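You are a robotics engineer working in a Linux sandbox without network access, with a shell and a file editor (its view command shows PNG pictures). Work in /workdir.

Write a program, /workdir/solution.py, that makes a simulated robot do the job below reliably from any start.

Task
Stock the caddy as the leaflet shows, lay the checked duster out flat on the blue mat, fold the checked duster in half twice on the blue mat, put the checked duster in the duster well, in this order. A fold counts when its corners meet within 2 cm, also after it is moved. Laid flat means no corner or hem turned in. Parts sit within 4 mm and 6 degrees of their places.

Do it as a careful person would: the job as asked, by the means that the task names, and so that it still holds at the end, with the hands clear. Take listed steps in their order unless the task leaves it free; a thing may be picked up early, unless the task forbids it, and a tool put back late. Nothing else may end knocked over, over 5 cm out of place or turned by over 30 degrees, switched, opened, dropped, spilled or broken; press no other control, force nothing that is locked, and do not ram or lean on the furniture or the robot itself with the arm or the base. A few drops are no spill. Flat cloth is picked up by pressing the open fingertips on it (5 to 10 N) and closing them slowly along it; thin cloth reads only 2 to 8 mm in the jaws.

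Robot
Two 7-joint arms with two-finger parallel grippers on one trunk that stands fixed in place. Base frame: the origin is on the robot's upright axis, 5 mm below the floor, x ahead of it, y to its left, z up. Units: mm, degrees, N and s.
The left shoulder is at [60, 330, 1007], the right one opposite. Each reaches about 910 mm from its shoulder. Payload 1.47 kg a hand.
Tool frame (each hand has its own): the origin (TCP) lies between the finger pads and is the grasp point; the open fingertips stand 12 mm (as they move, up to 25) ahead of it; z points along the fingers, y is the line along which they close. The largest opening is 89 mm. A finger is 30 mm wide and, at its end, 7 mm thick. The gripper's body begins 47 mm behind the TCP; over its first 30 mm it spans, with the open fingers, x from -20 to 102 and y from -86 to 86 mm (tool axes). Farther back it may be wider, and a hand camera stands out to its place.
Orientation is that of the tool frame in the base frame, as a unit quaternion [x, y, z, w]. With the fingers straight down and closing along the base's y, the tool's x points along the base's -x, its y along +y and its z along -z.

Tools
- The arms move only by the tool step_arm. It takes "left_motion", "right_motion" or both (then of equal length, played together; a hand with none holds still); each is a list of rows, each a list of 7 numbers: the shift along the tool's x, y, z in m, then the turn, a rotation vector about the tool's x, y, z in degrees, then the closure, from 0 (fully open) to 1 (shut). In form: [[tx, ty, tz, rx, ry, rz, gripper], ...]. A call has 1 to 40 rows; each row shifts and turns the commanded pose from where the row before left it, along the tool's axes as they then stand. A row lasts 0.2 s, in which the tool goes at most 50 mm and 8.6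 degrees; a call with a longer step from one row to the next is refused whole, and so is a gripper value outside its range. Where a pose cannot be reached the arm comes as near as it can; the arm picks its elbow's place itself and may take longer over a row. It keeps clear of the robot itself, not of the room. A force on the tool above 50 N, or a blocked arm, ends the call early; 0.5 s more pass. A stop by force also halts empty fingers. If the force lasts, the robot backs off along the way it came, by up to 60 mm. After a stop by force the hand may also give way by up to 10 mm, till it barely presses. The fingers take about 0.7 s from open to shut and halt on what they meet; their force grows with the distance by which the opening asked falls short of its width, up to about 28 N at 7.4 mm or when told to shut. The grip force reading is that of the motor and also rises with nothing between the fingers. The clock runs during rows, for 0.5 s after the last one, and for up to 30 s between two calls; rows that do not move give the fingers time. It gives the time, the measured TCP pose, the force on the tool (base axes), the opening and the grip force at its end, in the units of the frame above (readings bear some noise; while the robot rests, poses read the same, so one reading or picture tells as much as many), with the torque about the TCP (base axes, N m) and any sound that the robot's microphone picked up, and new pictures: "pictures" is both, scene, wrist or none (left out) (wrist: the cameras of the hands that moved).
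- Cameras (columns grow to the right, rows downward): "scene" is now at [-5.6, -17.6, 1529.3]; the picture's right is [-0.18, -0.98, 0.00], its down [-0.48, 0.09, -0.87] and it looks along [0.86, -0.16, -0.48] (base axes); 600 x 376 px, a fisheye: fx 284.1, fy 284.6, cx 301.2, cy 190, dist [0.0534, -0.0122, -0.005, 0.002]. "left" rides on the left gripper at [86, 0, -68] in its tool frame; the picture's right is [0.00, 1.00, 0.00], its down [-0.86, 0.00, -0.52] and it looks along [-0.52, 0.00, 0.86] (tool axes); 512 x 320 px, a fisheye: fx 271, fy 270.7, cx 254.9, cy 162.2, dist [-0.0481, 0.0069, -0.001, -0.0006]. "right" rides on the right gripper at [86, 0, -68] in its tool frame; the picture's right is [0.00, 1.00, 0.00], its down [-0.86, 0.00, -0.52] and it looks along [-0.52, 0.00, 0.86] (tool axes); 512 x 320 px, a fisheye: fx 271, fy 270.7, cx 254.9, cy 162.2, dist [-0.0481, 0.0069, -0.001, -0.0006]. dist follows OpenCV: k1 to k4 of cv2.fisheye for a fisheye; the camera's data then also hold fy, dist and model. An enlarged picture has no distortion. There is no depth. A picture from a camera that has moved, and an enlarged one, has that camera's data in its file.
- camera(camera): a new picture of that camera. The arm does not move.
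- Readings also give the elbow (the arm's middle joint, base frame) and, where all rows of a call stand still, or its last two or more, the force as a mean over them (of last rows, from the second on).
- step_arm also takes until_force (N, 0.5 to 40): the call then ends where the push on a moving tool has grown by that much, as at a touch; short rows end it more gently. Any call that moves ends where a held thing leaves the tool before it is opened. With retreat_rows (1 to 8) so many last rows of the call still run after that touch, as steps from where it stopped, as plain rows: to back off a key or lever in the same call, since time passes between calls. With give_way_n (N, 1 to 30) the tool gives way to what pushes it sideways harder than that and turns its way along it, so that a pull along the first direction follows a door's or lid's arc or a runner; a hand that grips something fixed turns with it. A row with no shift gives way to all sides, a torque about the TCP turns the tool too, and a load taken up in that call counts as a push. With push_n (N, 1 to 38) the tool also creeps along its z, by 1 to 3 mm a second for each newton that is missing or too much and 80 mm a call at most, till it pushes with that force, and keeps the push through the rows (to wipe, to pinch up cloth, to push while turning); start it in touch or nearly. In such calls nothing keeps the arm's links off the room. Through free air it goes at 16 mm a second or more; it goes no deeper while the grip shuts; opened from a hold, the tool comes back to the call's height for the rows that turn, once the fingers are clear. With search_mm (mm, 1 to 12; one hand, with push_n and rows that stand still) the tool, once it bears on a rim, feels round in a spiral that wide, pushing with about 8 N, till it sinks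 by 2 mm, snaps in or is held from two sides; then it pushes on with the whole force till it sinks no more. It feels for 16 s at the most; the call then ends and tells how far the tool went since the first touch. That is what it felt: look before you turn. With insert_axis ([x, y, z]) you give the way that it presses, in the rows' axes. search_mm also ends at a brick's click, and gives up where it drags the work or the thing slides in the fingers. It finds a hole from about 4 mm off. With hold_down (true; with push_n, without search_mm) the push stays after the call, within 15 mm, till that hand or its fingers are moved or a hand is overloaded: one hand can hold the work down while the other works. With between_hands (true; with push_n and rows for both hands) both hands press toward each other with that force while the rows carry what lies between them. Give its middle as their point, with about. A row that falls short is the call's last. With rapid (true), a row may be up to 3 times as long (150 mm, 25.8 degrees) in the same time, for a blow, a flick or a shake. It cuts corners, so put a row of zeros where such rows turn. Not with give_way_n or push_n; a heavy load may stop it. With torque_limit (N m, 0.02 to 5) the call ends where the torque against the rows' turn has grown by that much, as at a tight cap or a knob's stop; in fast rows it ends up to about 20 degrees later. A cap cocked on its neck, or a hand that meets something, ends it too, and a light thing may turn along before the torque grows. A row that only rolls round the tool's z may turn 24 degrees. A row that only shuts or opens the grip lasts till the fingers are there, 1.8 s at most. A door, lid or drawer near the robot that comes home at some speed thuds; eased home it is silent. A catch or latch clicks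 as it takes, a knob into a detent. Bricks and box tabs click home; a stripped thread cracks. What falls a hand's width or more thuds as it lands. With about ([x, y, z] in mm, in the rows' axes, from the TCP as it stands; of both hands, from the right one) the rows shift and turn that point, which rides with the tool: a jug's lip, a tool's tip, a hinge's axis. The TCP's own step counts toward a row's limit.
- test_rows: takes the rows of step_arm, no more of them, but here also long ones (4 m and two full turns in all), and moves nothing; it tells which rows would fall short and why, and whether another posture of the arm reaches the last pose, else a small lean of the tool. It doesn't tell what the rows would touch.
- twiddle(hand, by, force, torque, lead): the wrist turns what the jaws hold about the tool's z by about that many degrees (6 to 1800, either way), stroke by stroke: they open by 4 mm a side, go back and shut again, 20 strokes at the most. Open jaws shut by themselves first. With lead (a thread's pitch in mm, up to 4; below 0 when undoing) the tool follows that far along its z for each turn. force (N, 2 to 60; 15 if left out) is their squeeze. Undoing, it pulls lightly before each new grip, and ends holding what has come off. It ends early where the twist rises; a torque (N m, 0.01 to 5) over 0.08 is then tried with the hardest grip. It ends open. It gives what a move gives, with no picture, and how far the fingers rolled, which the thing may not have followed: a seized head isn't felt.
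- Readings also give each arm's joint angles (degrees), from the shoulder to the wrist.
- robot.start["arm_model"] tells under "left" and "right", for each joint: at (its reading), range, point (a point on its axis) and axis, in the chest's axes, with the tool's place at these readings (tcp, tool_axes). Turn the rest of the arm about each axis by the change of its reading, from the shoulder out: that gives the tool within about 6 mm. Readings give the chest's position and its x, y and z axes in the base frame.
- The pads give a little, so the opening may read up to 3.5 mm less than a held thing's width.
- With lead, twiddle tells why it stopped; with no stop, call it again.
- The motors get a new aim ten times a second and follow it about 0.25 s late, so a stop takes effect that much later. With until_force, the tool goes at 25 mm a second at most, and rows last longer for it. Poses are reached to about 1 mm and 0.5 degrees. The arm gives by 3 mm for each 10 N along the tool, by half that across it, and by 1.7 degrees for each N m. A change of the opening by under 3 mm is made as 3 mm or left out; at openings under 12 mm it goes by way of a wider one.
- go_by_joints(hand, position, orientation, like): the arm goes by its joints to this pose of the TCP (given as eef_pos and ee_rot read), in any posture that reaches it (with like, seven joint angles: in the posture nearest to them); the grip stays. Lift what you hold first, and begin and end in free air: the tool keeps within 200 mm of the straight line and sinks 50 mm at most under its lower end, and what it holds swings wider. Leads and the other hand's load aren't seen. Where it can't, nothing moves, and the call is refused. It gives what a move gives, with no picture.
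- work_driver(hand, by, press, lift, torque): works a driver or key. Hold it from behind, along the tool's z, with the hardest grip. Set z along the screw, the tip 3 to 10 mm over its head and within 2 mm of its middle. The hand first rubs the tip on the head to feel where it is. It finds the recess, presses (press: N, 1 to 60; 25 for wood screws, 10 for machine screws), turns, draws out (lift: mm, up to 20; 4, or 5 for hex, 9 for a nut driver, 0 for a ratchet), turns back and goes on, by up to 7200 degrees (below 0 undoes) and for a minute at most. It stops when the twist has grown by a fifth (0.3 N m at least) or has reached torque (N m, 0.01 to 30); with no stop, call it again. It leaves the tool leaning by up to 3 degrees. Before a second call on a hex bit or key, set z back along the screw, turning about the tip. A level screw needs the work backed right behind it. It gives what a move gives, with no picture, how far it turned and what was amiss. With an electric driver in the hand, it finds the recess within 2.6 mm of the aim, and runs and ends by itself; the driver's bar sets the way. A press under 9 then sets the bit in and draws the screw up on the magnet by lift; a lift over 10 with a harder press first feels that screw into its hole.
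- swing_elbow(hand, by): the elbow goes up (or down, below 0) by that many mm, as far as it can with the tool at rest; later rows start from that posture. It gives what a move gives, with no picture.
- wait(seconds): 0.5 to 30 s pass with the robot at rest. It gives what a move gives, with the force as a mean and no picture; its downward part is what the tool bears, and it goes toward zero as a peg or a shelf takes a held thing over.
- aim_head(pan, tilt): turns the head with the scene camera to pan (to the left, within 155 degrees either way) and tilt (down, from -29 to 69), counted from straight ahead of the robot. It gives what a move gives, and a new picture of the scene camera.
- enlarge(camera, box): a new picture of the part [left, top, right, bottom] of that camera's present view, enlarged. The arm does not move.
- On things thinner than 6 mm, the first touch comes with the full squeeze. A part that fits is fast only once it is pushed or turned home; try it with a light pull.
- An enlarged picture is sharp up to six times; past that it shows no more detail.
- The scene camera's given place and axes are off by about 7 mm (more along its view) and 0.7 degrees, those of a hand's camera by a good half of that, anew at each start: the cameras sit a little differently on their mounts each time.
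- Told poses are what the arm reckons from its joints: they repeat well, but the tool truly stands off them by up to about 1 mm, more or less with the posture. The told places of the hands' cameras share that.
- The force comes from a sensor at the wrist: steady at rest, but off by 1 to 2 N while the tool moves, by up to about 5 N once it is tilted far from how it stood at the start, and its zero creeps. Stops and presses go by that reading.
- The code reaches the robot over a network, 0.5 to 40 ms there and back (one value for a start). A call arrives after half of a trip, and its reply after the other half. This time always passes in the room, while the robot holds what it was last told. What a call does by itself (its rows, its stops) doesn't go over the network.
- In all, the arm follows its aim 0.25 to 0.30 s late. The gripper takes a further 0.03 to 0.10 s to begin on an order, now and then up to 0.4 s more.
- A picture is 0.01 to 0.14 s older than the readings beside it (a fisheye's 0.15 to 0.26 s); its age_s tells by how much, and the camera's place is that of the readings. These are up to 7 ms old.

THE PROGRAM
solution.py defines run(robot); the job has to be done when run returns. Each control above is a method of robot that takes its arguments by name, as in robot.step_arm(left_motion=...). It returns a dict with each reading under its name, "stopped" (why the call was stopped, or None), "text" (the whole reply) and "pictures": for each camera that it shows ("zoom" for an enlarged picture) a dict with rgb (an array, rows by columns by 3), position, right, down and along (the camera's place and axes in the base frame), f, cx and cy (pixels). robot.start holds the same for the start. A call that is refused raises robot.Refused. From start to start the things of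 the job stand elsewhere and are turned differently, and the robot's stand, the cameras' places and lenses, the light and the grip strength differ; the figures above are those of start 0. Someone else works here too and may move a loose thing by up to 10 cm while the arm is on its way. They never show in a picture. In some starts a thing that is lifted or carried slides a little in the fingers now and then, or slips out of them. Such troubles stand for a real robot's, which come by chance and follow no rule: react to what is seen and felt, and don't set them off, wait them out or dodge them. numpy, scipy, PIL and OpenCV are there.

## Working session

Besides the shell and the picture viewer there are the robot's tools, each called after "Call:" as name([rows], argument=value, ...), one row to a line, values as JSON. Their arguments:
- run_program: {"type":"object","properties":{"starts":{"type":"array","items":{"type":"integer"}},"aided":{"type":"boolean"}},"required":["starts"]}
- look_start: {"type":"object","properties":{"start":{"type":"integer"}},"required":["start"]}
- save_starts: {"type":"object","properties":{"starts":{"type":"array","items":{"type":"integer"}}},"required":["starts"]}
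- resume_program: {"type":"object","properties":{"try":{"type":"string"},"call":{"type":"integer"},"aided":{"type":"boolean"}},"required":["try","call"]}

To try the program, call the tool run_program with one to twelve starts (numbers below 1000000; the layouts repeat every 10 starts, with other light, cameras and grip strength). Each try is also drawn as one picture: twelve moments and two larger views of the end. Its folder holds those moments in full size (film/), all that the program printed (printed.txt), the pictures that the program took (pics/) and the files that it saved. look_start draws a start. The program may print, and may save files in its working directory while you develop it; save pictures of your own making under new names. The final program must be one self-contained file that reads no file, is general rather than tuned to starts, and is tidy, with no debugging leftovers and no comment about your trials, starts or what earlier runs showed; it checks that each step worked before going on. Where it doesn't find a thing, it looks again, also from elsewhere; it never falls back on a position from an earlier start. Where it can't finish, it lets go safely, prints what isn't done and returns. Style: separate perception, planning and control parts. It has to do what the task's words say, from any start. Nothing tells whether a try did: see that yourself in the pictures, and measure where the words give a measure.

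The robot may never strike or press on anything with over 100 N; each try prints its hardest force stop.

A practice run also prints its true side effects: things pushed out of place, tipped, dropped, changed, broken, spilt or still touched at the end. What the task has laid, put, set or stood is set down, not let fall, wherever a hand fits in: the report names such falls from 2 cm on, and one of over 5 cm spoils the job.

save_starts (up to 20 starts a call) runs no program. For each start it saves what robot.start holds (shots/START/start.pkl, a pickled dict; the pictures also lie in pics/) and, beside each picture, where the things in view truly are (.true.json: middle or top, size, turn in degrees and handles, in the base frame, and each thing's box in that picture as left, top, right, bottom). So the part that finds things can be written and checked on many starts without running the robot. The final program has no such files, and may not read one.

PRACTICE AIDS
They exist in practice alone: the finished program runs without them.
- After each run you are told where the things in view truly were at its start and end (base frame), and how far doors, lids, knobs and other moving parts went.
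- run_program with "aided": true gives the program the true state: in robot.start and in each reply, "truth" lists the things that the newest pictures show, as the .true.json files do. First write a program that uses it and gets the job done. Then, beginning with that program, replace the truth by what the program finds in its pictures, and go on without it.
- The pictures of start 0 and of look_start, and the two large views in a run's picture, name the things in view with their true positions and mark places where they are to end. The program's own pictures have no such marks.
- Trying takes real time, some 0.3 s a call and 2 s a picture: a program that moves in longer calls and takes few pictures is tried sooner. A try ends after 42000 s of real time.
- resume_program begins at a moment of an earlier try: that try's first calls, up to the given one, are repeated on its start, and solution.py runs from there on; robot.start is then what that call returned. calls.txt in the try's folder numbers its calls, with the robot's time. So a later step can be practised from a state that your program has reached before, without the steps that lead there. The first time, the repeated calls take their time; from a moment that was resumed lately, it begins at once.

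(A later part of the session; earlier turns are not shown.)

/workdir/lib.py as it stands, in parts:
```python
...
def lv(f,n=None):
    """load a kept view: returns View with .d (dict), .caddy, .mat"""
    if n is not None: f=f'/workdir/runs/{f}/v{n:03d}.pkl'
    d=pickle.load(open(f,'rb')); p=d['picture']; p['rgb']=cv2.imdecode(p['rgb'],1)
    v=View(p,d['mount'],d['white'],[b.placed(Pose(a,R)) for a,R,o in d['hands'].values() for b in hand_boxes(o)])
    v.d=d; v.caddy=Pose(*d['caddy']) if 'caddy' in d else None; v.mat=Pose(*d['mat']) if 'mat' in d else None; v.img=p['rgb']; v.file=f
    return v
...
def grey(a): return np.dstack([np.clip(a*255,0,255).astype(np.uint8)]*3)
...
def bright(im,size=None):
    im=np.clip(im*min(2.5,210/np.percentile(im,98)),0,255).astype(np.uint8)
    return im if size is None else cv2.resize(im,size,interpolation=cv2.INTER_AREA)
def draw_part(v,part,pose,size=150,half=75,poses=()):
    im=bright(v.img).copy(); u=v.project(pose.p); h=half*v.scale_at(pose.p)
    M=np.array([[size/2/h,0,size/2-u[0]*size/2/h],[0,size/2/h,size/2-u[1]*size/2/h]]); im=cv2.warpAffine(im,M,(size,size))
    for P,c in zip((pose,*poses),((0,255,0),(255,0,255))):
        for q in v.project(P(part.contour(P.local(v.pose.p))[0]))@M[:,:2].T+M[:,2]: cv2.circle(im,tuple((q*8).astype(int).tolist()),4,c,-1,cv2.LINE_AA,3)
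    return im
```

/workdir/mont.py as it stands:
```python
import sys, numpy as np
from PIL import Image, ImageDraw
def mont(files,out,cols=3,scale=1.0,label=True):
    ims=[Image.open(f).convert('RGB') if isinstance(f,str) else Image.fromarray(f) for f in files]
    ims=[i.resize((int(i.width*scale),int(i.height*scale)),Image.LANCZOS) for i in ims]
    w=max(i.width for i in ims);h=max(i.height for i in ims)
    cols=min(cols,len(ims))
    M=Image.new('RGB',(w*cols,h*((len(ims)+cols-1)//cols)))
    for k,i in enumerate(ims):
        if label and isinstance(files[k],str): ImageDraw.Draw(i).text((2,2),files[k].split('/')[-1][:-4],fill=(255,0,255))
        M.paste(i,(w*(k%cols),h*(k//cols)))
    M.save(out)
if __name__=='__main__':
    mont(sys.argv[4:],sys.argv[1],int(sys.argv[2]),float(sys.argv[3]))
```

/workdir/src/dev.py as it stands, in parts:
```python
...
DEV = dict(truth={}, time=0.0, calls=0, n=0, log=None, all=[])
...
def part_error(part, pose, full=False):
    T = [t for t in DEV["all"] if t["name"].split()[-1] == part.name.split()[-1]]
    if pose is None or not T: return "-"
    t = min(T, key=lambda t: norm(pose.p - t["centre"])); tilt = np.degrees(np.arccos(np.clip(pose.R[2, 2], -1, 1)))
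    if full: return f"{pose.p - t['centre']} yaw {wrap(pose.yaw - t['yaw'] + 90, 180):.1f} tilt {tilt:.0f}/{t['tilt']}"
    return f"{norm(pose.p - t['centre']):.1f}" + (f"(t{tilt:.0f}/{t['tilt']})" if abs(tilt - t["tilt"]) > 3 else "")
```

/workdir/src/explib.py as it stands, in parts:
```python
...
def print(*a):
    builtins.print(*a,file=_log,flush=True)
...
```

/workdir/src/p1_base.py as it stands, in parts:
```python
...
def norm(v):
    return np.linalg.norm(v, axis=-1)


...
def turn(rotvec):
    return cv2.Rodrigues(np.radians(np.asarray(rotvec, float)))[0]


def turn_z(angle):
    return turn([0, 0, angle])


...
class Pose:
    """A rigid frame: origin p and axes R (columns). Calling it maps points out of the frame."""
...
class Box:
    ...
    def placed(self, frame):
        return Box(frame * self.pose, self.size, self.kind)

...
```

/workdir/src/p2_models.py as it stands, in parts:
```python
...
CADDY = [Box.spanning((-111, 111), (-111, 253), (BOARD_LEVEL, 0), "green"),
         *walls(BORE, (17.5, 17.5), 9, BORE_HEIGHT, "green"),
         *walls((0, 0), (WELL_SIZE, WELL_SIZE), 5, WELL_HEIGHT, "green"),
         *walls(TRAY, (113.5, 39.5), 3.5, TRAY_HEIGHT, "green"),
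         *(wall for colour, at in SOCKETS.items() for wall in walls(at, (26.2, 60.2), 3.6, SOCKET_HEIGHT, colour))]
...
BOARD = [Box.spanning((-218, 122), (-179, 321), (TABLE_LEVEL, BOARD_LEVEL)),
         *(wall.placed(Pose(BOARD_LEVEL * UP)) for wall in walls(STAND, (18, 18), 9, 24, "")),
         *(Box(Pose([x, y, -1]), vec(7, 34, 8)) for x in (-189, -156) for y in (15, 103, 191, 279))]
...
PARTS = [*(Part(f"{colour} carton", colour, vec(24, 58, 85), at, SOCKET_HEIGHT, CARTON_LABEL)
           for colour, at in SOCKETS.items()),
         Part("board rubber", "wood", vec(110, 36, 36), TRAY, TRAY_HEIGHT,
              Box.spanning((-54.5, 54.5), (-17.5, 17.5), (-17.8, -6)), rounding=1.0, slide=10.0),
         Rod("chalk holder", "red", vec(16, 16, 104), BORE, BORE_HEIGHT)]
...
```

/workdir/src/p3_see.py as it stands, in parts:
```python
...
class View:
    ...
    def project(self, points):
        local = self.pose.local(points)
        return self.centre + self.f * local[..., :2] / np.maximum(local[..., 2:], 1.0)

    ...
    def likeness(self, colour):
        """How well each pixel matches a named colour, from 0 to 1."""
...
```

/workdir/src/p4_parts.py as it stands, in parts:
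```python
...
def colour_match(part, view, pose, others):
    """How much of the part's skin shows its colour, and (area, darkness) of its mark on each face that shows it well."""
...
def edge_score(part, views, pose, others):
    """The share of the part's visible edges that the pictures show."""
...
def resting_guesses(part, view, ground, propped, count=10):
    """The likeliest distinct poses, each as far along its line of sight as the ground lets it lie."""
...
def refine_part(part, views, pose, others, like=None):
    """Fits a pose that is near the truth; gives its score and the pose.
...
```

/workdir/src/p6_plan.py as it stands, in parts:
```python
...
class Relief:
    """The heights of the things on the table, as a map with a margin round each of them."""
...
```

```bash
cd /workdir; for s in 34 37 39; do echo == $s; cut -c1-170 runs/037_start$s/log.txt | grep -Ev " (caddy|at|held|restore) " | sed 's/STOCK \([0-9]*\) \[[^]]*\]/STOCK \1/' | sed -n 3,200p | awk -v s=$s 's!=34 || NR<9' | grep -Ev "hold [0-9]* (0.9|1.0)|lowered.*False|inspect [0-9]* [a-z ]* 0.9"; done
```

```text
== 34
c26 t36 STOCK 15 blue:0.62/442.7(t55/0) pink:0.96/1.8 yellow:0.97/1.5 white:0.89/2.2 wood:0.91/1.5 red:0.88/1.6
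c26 t36 TROUBLE <run_path>.Trouble: the blue carton cannot be gripped where it lies
c31 t70 STOCK 19 blue:0.65/442.6(t55/0) pink:0.94/1.8 yellow:0.97/1.5 white:0.89/2.0 wood:0.90/1.5 red:0.88/1.6
c31 t70 TROUBLE <run_path>.Trouble: the blue carton cannot be gripped where it lies
c36 t105 STOCK 23 blue:0.65/442.5(t55/0) pink:0.97/1.7 yellow:0.97/1.5 white:0.90/1.9 wood:0.89/1.5 red:0.88/1.5
c36 t105 TROUBLE <run_path>.Trouble: the blue carton cannot be gripped where it lies
c41 t139 STOCK 27 blue:0.65/442.8(t55/0) pink:0.94/1.8 yellow:0.98/1.5 white:0.90/1.9 wood:0.92/1.6 red:0.88/1.5
c41 t139 TROUBLE <run_path>.Trouble: the blue carton cannot be gripped where it lies
== 37
c24 t36 STOCK 14 blue:0.93/0.7 pink:0.95/0.2 yellow:0.89/1.0 white:0.92/0.8 wood:0.82/7.3 red:0.87/0.6
c27 t50 inspect 16 blue carton 0.88 [ 0.3 -0.9 -0.2] yaw 0.2 tilt 0/0
c27 t50 pick left 58.00 [ 2.4  0.  12.1] [ 4.1 11.7  0.9] [ 4.4 12.   0.9] [ 76.  214.5  42.5]
c35 t67    lowered [-0.2  0.6  0.3] [ 0.1 -0.1  0.3] True
c42 t74 STOCK 20 blue:0.95S/1.2 pink:0.94/0.2 yellow:0.91/1.2 white:0.89/0.7 wood:0.88/7.3 red:0.87/0.6
c45 t79 pick left 58.00 [ 2.4  0.  12.1] [3.9 5.7 0.5] [4.4 6.  0.5] [ 24.  214.5  42.5]
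c59 t104 STOCK 25 blue:0.89S/0.8 pink:0.98S/1.1 yellow:0.91/1.2 white:0.86/0.8 wood:0.88/7.2 red:0.87/0.6
c62 t110 pick left 58.00 [ 0.   0.  12.1] [-74.   -0.1   0.1] [ 4.4 -0.  -0. ] [-28.  214.5  42.5]
c67 t124    off left [674.8 539.3 862.4   4.4  -0.   -0. ] 4.20 0.49 57.54 [-29.50 41.40 15.50 76.00 -11.60 63.80 -8.10] []
c68 t124    hold 28 0.35 [-1.3  0.3 25.4] 4.91 true [23.9  3.9 24.1] yaw -2.5 tilt 0/38
c69 t129    off left [674.8 539.3 862.4   4.4  -0.   -0. ] 3.14 0.42 57.54 [-29.40 42.20 15.50 74.60 -11.40 64.60 -8.10] []
c70 t131    lowered [ 2.1  1.6 39.4] [-0.1  0.  -1.5] True
c71 t133    lowered [ 4.9  0.9 22.4] [ 0.  0. -1.] True
c73 t135    hold 29 0.42 [-13.8  -0.1  15.8] 17.66 true [38.8  3.9 11.9] yaw -2.6 tilt 0/66
c81 t150 STOCK 31 blue:0.87S/0.7 pink:0.99S/1.0 yellow:0.90/0.6 white:0.86/0.9 wood:0.87/7.1 red:0.87/0.6
c84 t158 pick left 58.00 [-9.6  0.   0. ] [ 4.7  0.2 -0.3] [94.4  0.  -0. ] [ 0. 15. 12.]
c92 t180    lowered [ 0.2  0.4 -0. ] [-0.3  0.2  0.2] True
c98 t188 STOCK 36 blue:0.89S/0.8 pink:0.94S/1.1 yellow:0.96/1.0 white:0.86/1.0 wood:0.90/7.1 red:0.86/0.6
c101 t193 pick left 58.00 [0.  0.  6.1] [-85.9   3.4 -47.9] [ 94.4   3.2 -41.9] [ 0.  15.  42.5]
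c115 t225 STOCK 41 blue:0.88S/0.8 pink:0.92S/1.1 yellow:0.84/0.6 white:0.86/1.0 wood:0.91/7.1 red:0.87/0.6
c118 t229 pick left 24.00 [ 0.   0.  12.1] [ 4.2 -0.   0.2] [94.4  0.  -0. ] [-28.  214.5  42.5]
c132 t253 STOCK 46 blue:0.88S/0.7 pink:0.87S/1.0 yellow:0.94S/0.6 white:0.88/1.0 wood:0.90/7.0 red:0.87/0.6
c135 t257 pick left 58.00 [ 0.   0.  12.1] [ 4.4 -0.1 -0.1] [ 4.4 -0.  -0. ] [-80.  214.5  42.5]
c143 t273    lowered [-0.3  0.3  1.2] [-0.5  0.   0.3] True
c149 t279 STOCK 51 blue:0.89S/0.9 pink:0.87S/1.2 yellow:0.98S/0.7 white:0.91S/0.7 wood:0.89/6.9 red:0.86/0.6
c152 t285 inspect 53 board rubber 0.78 [-1.9 -1.3  1.8] yaw -0.8 tilt 9/11
c152 t285 pick left 36.00 [23.6  0.   3.6] [41.5 -0.2  9.3] [ 4.4 -0.  -0. ] [ 45.3 137.2  28. ]
c158 t300    hold 54 0.88 [ 5.1 -0.1  2.3] 5.39 true [-3.  -0.6  0.4] yaw 0.1 tilt 0/1
c165 t312 STOCK 55 blue:0.88S/0.8 pink:0.87S/1.2 yellow:0.98S/0.7 white:0.93S/0.6 wood:0.84S/0.9 red:0.87/0.6
c168 t317 inspect 57 chalk holder 0.77 [ 0.3 -0.2 -1.4] yaw 0.5 tilt 0/0
c168 t317 pick left 16.00 [0.  0.  7.4] [-10.5   5.7  -1. ] [19.4  5.7  2. ] [-68.  137.2  52. ]
c174 t330    hold 58 0.83 [ 0.4  0.2 -1. ] 0.31 true [ 0.  -0.5 -1.7] yaw -14.8 tilt 0/1
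c176 t338    lowered [-0.7 -0.5  0.8] [0.1 0.4 0.6] True
c181 t344 STOCK 59 blue:0.88S/0.8 pink:0.88S/1.2 yellow:0.98S/0.7 white:0.97S/0.7 wood:0.84S/0.9 red:0.79S/3.5
== 39
c25 t34 STOCK 15 blue:0.95/1.6 pink:1.00/1.0 yellow:0.98/1.8 white:0.91/1.7 wood:0.67/75.1(t59/15) red:0.87/1.1
c28 t79 inspect 17 blue carton 0.89 [-0.3 -0.5 -1.3] yaw 1.0 tilt 0/0
c28 t79 pick left 58.00 [ 2.4  0.  12.1] [ 5.  18.3  1.6] [ 4.3 17.9  1.4] [ 76.  214.5  42.5]
c41 t95 STOCK 21 blue:0.90/2.9 pink:1.00/1.0 yellow:0.98/1.9 white:0.88/1.8 wood:0.62/74.7(t59/15) red:0.90/1.0
c44 t131 pick left 58.00 [-2.4  0.  12.1] [  4.7 -30.   -2.3] [ 4.3 35.9  2.7] [ 76.  214.5  42.5]
c61 t158 STOCK 28 blue:0.98S/1.5 pink:1.00/1.1 yellow:0.97/1.9 white:0.89/1.8 wood:0.65/87.5(t64/15) red:0.88/1.1
c64 t198 inspect 30 pink carton 1.00 [ 0.  -0.4 -1.4] yaw 2.0 tilt 90/90
c64 t198 pick left 58.00 [-2.4  0.   6.1] [-54.9  30.9 -44.1] [139.3  27.3 -23.5] [-0.  15.  42.5]
c80 t233 STOCK 35 blue:0.98S/1.5 pink:0.74/1.6 yellow:0.98/1.9 white:0.89/1.8 wood:0.76/74.7(t59/15) red:0.88/1.1
c83 t269 pick left 58.00 [ 2.4  0.  12.1] [-40.7   9.   -7.8] [ 4.3 12.   0.9] [ 24.  214.5  42.5]
c91 t286    lowered [-0.2 -0.1  0.7] [0.5 0.3 0.8] True
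c99 t293 STOCK 42 blue:0.86S/1.5 pink:0.93S/1.6 yellow:0.97/2.0 white:0.89/1.9 wood:0.71/74.6(t59/15) red:0.90/1.1
c102 t332 pick left 58.00 [ 0.   0.  12.1] [4.9 0.1 0. ] [ 4.3 -0.  -0. ] [-28.  214.5  42.5]
c116 t356 STOCK 47 blue:0.86S/1.5 pink:0.95S/1.6 yellow:0.95S/1.5 white:0.89/1.8 wood:0.96/3.7 red:0.88/1.0
c119 t364 pick left 58.00 [ 0.   0.  12.1] [ 4.7  0.2 -0. ] [ 4.3 -0.  -0. ] [-80.  214.5  42.5]
c129 t379 STOCK 51 blue:0.87S/1.6 pink:0.95S/1.6 yellow:0.94S/1.5 white:0.89/1.5 wood:0.95/3.6 red:0.88/1.1
c132 t382 pick left 58.00 [ 0.   0.  12.1] [ 5.3  0.2 -0. ] [ 4.3 -0.  -0. ] [-80.  214.5  42.5]
c138 t394    hold 54 0.57 [-27.5  -0.3  15.6] 25.95 true [ 9.7  0.9 20.9] yaw 0.5 tilt 0/28
c140 t401    lowered [ 0.5  0.7 24.6] [0.  0.3 0.8] True
c141 t403    lowered [ 1.   0.8 24.1] [0.1 0.3 0.8] True
c151 t425 STOCK 57 blue:0.90S/1.5 pink:0.96S/1.5 yellow:0.98S/1.5 white:0.93/1.8 wood:0.96/3.6 red:0.90/1.1
c154 t431 pick left 24.00 [ 0.   0.  12.1] [4.6 0.  0.1] [94.3  0.  -0. ] [-80.  214.5  42.5]
c160 t445    hold 60 0.85 [-0.7  0.1  5.4] 0.10 true [-0.4  0.4  4.6] yaw 0.3 tilt 0/0
c168 t460 STOCK 62 blue:0.91S/1.4 pink:0.96S/1.5 yellow:0.97S/1.5 white:0.96S/1.7 wood:0.96/3.6 red:0.90/1.0
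c171 t465 inspect 64 board rubber 0.87 [-2.7 -2.   1.9] yaw -1.2 tilt 14/15
c171 t465 pick left 36.00 [7.9 0.  3.6] [25.2 -2.5 14.2] [ 4.3 -0.  -0. ] [ 45.3 137.2  28. ]
c177 t481    hold 65 0.86 [1.8 0.1 3.7] 0.35 true [-2.1 -0.7  2.5] yaw 0.2 tilt 0/2
c184 t494 STOCK 66 blue:0.88S/1.5 pink:0.96S/1.5 yellow:0.97S/1.5 white:0.96S/1.7 wood:0.85S/1.6 red:0.90/1.0
c187 t499 inspect 68 chalk holder 0.80 [-0.3 -0.  -0.9] yaw -0.1 tilt 0/0
c187 t499 pick left 16.00 [0.  0.  7.4] [-11.1   5.9  -1.1] [19.3  5.7  2. ] [-68.  137.2  52. ]
c193 t512    hold 69 0.85 [-6.6  0.2 -1.1] 3.95 true [-0.  -0.4 -1.1] yaw -14.9 tilt 0/1
c195 t516    lowered [ 1.  -0.3 30.3] [-0.1  0.3  0.3] True
c196 t517    lowered [ 0.4 -1.2 30. ] [-0.8  0.6  0.9] True
c198 t518    hold 70 0.86 [-2.5 -0.1 -3.3] 4.29 true [-2.3 -1.4 -0.6] yaw -14.4 tilt 1/1
c200 t522    lowered [ 0.3  0.9 32.3] [-0.2 -0.2  0.5] True
c201 t523    lowered [ 0.5  1.2 32.3] [0.  0.1 0.7] True
c207 t543 STOCK 71 blue:0.89S/1.5 pink:0.95S/1.5 yellow:0.98S/1.6 white:0.96S/1.7 wood:0.86S/1.6 red:0.87S/3.4
```

```bash
cd /workdir
grep -E "^c(2[89]|3[0-9]|4[01]|119|12[0-9]|13[0-9]|14[0-9]|15[01]|19[0-9]|20[0-9]) " runs/037_start39/log.txt | grep -v STOCK | cut -c1-220; cat > tmp/q.py <<'E'
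import sys; sys.path.insert(0,'/workdir')
from lib import *
ims=[bright(lv(r,n).img,(400,400)) for r,n in (('037_start34',12),('037_start37',25),('037_start37',28),('037_start37',29),('037_start39',18),('037_start39',50),('037_start39',54),('037_start39',69))]
mont(ims,'tmp/a.png',4)
E
python3 tmp/q.py
```

```text
c28 t79 inspect 17 blue carton 0.89 [-0.3 -0.5 -1.3] yaw 1.0 tilt 0/0
c28 t79 pick left 58.00 [ 2.4  0.  12.1] [ 5.  18.3  1.6] [ 4.3 17.9  1.4] [ 76.  214.5  42.5]
c30 t85    at [ 0.6  0.2 -1.2] 0.49 [-0.1  0.3  0.5]
c32 t89    held 58.00 0.00 [-0.1  0.3 -0.2]
c33 t90    STOPPED: stopped in row 1 (left hand): the held thing left the tool; the commanded pose is now the measured one [[ 0.1 -0.3  0.5]]
c33 t90 TROUBLE <run_path>.Trouble: a move was stopped in row 1 (left hand): the held thing left the tool; the commanded pose is now the measured one
c38 t95 caddy [-0.1  0.  -0. ] 0.04 0.96
c119 t364 inspect 49 white carton 0.91 [-0.  -0.8 -1.4] yaw 0.7 tilt 0/0
c119 t364 pick left 58.00 [ 0.   0.  12.1] [ 4.7  0.2 -0. ] [ 4.3 -0.  -0. ] [-80.  214.5  42.5]
c121 t369    at [ 0.2 -0.1 -0.2] 0.22 [-0.2  0.2  0.5]
c123 t373    STOPPED: stopped in row 5 (left hand): the held thing left the tool; the commanded pose is now the measured one [[ 0.   0.6 -0.1]]
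c123 t373 TROUBLE <run_path>.Trouble: a move was stopped in row 5 (left hand): the held thing left the tool; the commanded pose is now the measured one
c128 t379 caddy [-0.1  0.4 -0. ] 0.07 0.98
c132 t382 inspect 53 white carton 0.90 [ 0.1  0.  -1.4] yaw 0.3 tilt 0/0
c132 t382 pick left 58.00 [ 0.   0.  12.1] [ 5.3  0.2 -0. ] [ 4.3 -0.  -0. ] [-80.  214.5  42.5]
c134 t387    at [0.4 0.6 0.5] 0.05 [-0.2  0.5  0.3]
c136 t391    held 58.00 16.50 [-0.3  0.1 -0.9]
c138 t394    hold 54 0.57 [-27.5  -0.3  15.6] 25.95 true [ 9.7  0.9 20.9] yaw 0.5 tilt 0/28
c140 t401    lowered [ 0.5  0.7 24.6] [0.  0.3 0.8] True
c141 t403    lowered [ 1.   0.8 24.1] [0.1 0.3 0.8] True
c143 t404    hold 55 0.94 [-15.7   0.5  -5.5] 11.95 true [4.8 0.3 1. ] yaw -0.5 tilt 0/9
c150 t425 caddy [ 0.   0.3 -0. ] 0.01 1.00
c191 t508    held 16.00 17.70 [0.1 0.1 0.2]
c193 t512    hold 69 0.85 [-6.6  0.2 -1.1] 3.95 true [-0.  -0.4 -1.1] yaw -14.9 tilt 0/1
c195 t516    lowered [ 1.  -0.3 30.3] [-0.1  0.3  0.3] True
c196 t517    lowered [ 0.4 -1.2 30. ] [-0.8  0.6  0.9] True
c198 t518    hold 70 0.86 [-2.5 -0.1 -3.3] 4.29 true [-2.3 -1.4 -0.6] yaw -14.4 tilt 1/1
c200 t522    lowered [ 0.3  0.9 32.3] [-0.2 -0.2  0.5] True
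c201 t523    lowered [ 0.5  1.2 32.3] [0.  0.1 0.7] True
c202 t537    STOPPED: stopped in row 8 (left hand): it sank and bears again, or is held from two sides; the commanded pose is now the measured one [[0.4 0.5 0.8]]
c202 t537    felt [-2.6 -0.2  3.8] [0.4 0.5 0.8] stopped in row 8 (left hand): it sank and bears again, or is held from two sides; the commanded pose is now the measured one
c207 t543 caddy [ 0.1  0.5 -0. ] 0.05 0.93
```

View /workdir/tmp/a.png

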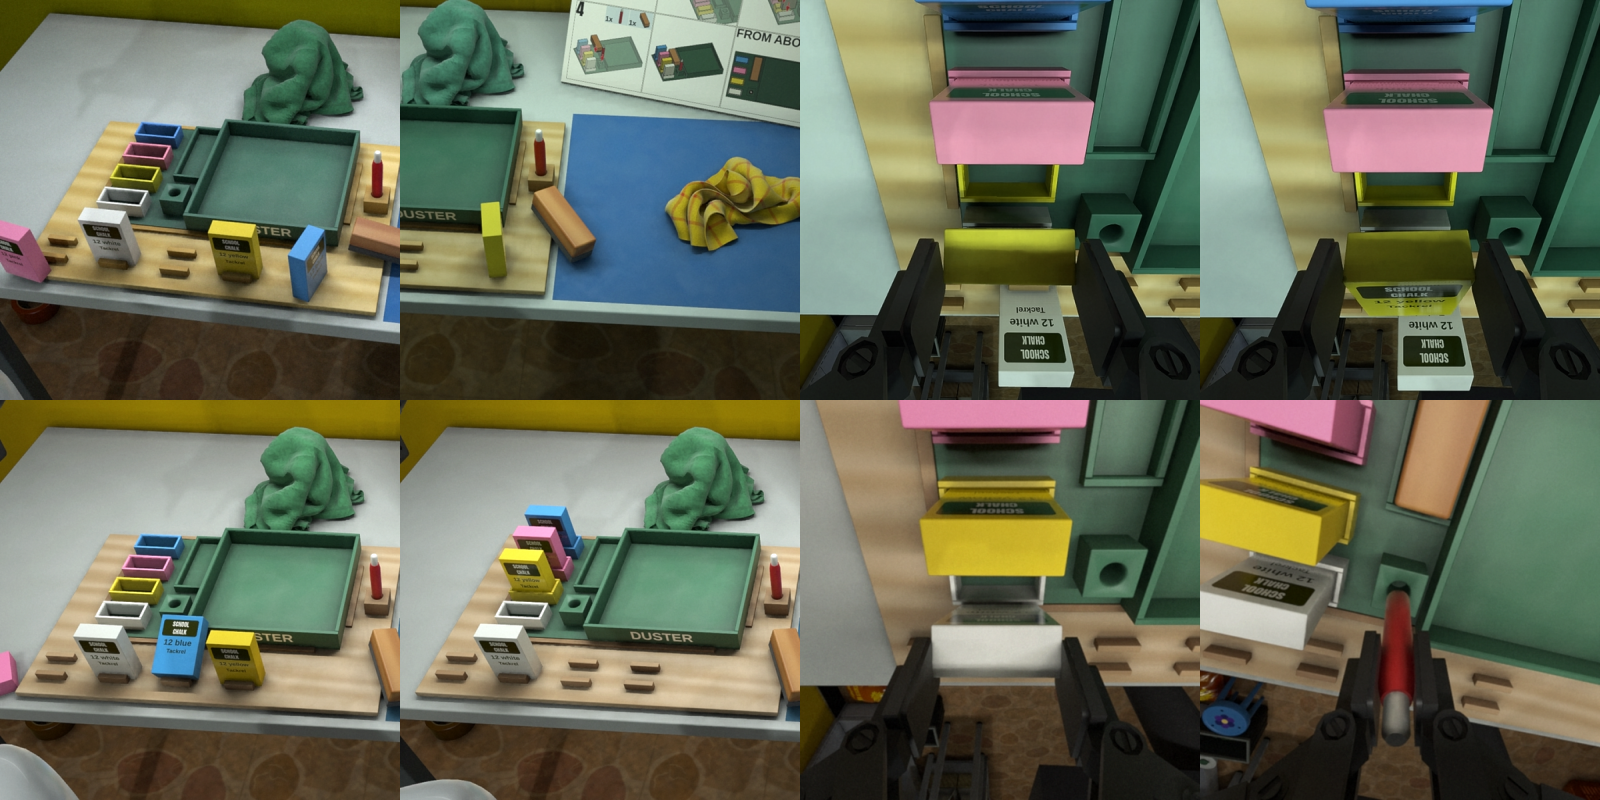

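```bash
cd /workdir && cat > tmp/q.py <<'E'
import sys; sys.path.insert(0,'/workdir')
from lib import *
ims=[]
for run,n,k,near in (('037_start34',12,0,(553,174,801)),('037_start39',13,4,(581,165,762))):
    h=lv(run,n); DEV['all']=h.d['truth']; part=PARTS[k]
    others=[b.placed(h.caddy) for b in CADDY+BOARD]; g=Relief(h.mat,others,0)
    T=min([t for t in h.d['truth'] if 'tilt' in t],key=lambda t:norm(np.subtract(t['centre'],near)))
    P=Pose(T['centre'],turn_z(T['yaw']+90)@turn([-T['tilt'],0,0])); s3,p3=refine_part(part,[h],P,others,P); print('true',s3,colour_match(part,h,p3,others),edge_score(part,[h],p3,others))
    for q in resting_guesses(part,h,g,False):
        s,p=refine_part(part,[h],q,others); print(part_error(part,q),round(s,2),part_error(part,p),end=' | ')
    print()
    u=h.project(P.p).astype(int); c=lambda a:cv2.resize(a[max(0,u[1]-70):u[1]+70,max(0,u[0]-70):u[0]+70],(300,300))
    ims+=[draw_part(h,part,p3,300),c(grey(h.likeness(part.colour)))]; print(h.hue[u[1],u[0]],h.saturation[u[1],u[0]])
mont(ims,'tmp/a.png',4)
E
python3 tmp/q.py
```

```text
true 0.444784860440568 (np.float64(0.7043705840573334), [(np.float64(26.966318894617665), np.float32(0.12944561))]) 0.9808917
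12.6(t180/0) 0.24 12.4 | 193.6(t78/0) 0.16 192.1(t74/0) | 25.8(t90/0) 0.28 22.3(t90/0) | 207.8(t90/0) 0.13 204.2(t87/0) | 0.9(t180/0) 0.45 1.4 | 218.3(t90/0) 0.19 216.2(t87/0) | 215.3(t102/0) 0.09 212.9(t75/0) | 220.0(t90/0) 0.18 218.4(t92/0) | 22.7(t90/0) 0.3 20.8(t89/0) | 218.1(t90/0) 0.15 217.6(t91/0) | 
36.758965 0.32780293
true 0.966494865108275 (np.float64(0.9821124933636146), [(np.float64(23.555253350381108), np.float32(0.41341883)), (np.float64(14.30157223667921), np.float32(0.46055055))]) 0.98536587
4.9(t90/15) 0.4 7.3(t11/15) | 11.5(t90/15) 0.51 11.6(t12/15) | 28.7(t90/15) 0.54 27.8(t10/15) | 131.8(t104/15) 0.3 132.0(t100/15) | 48.7(t90/15) 0.3 49.2(t90/15) | 116.7(t90/15) 0.34 116.8(t92/15) | 121.5(t90/15) 0.23 122.9(t90/15) | 145.5(t104/15) 0.34 141.9(t77/15) | 120.8(t90/15) 0.39 119.6(t98/15) | 144.7(t90/15) 0.29 142.0(t169/15) | 
29.134163 0.49927446
```

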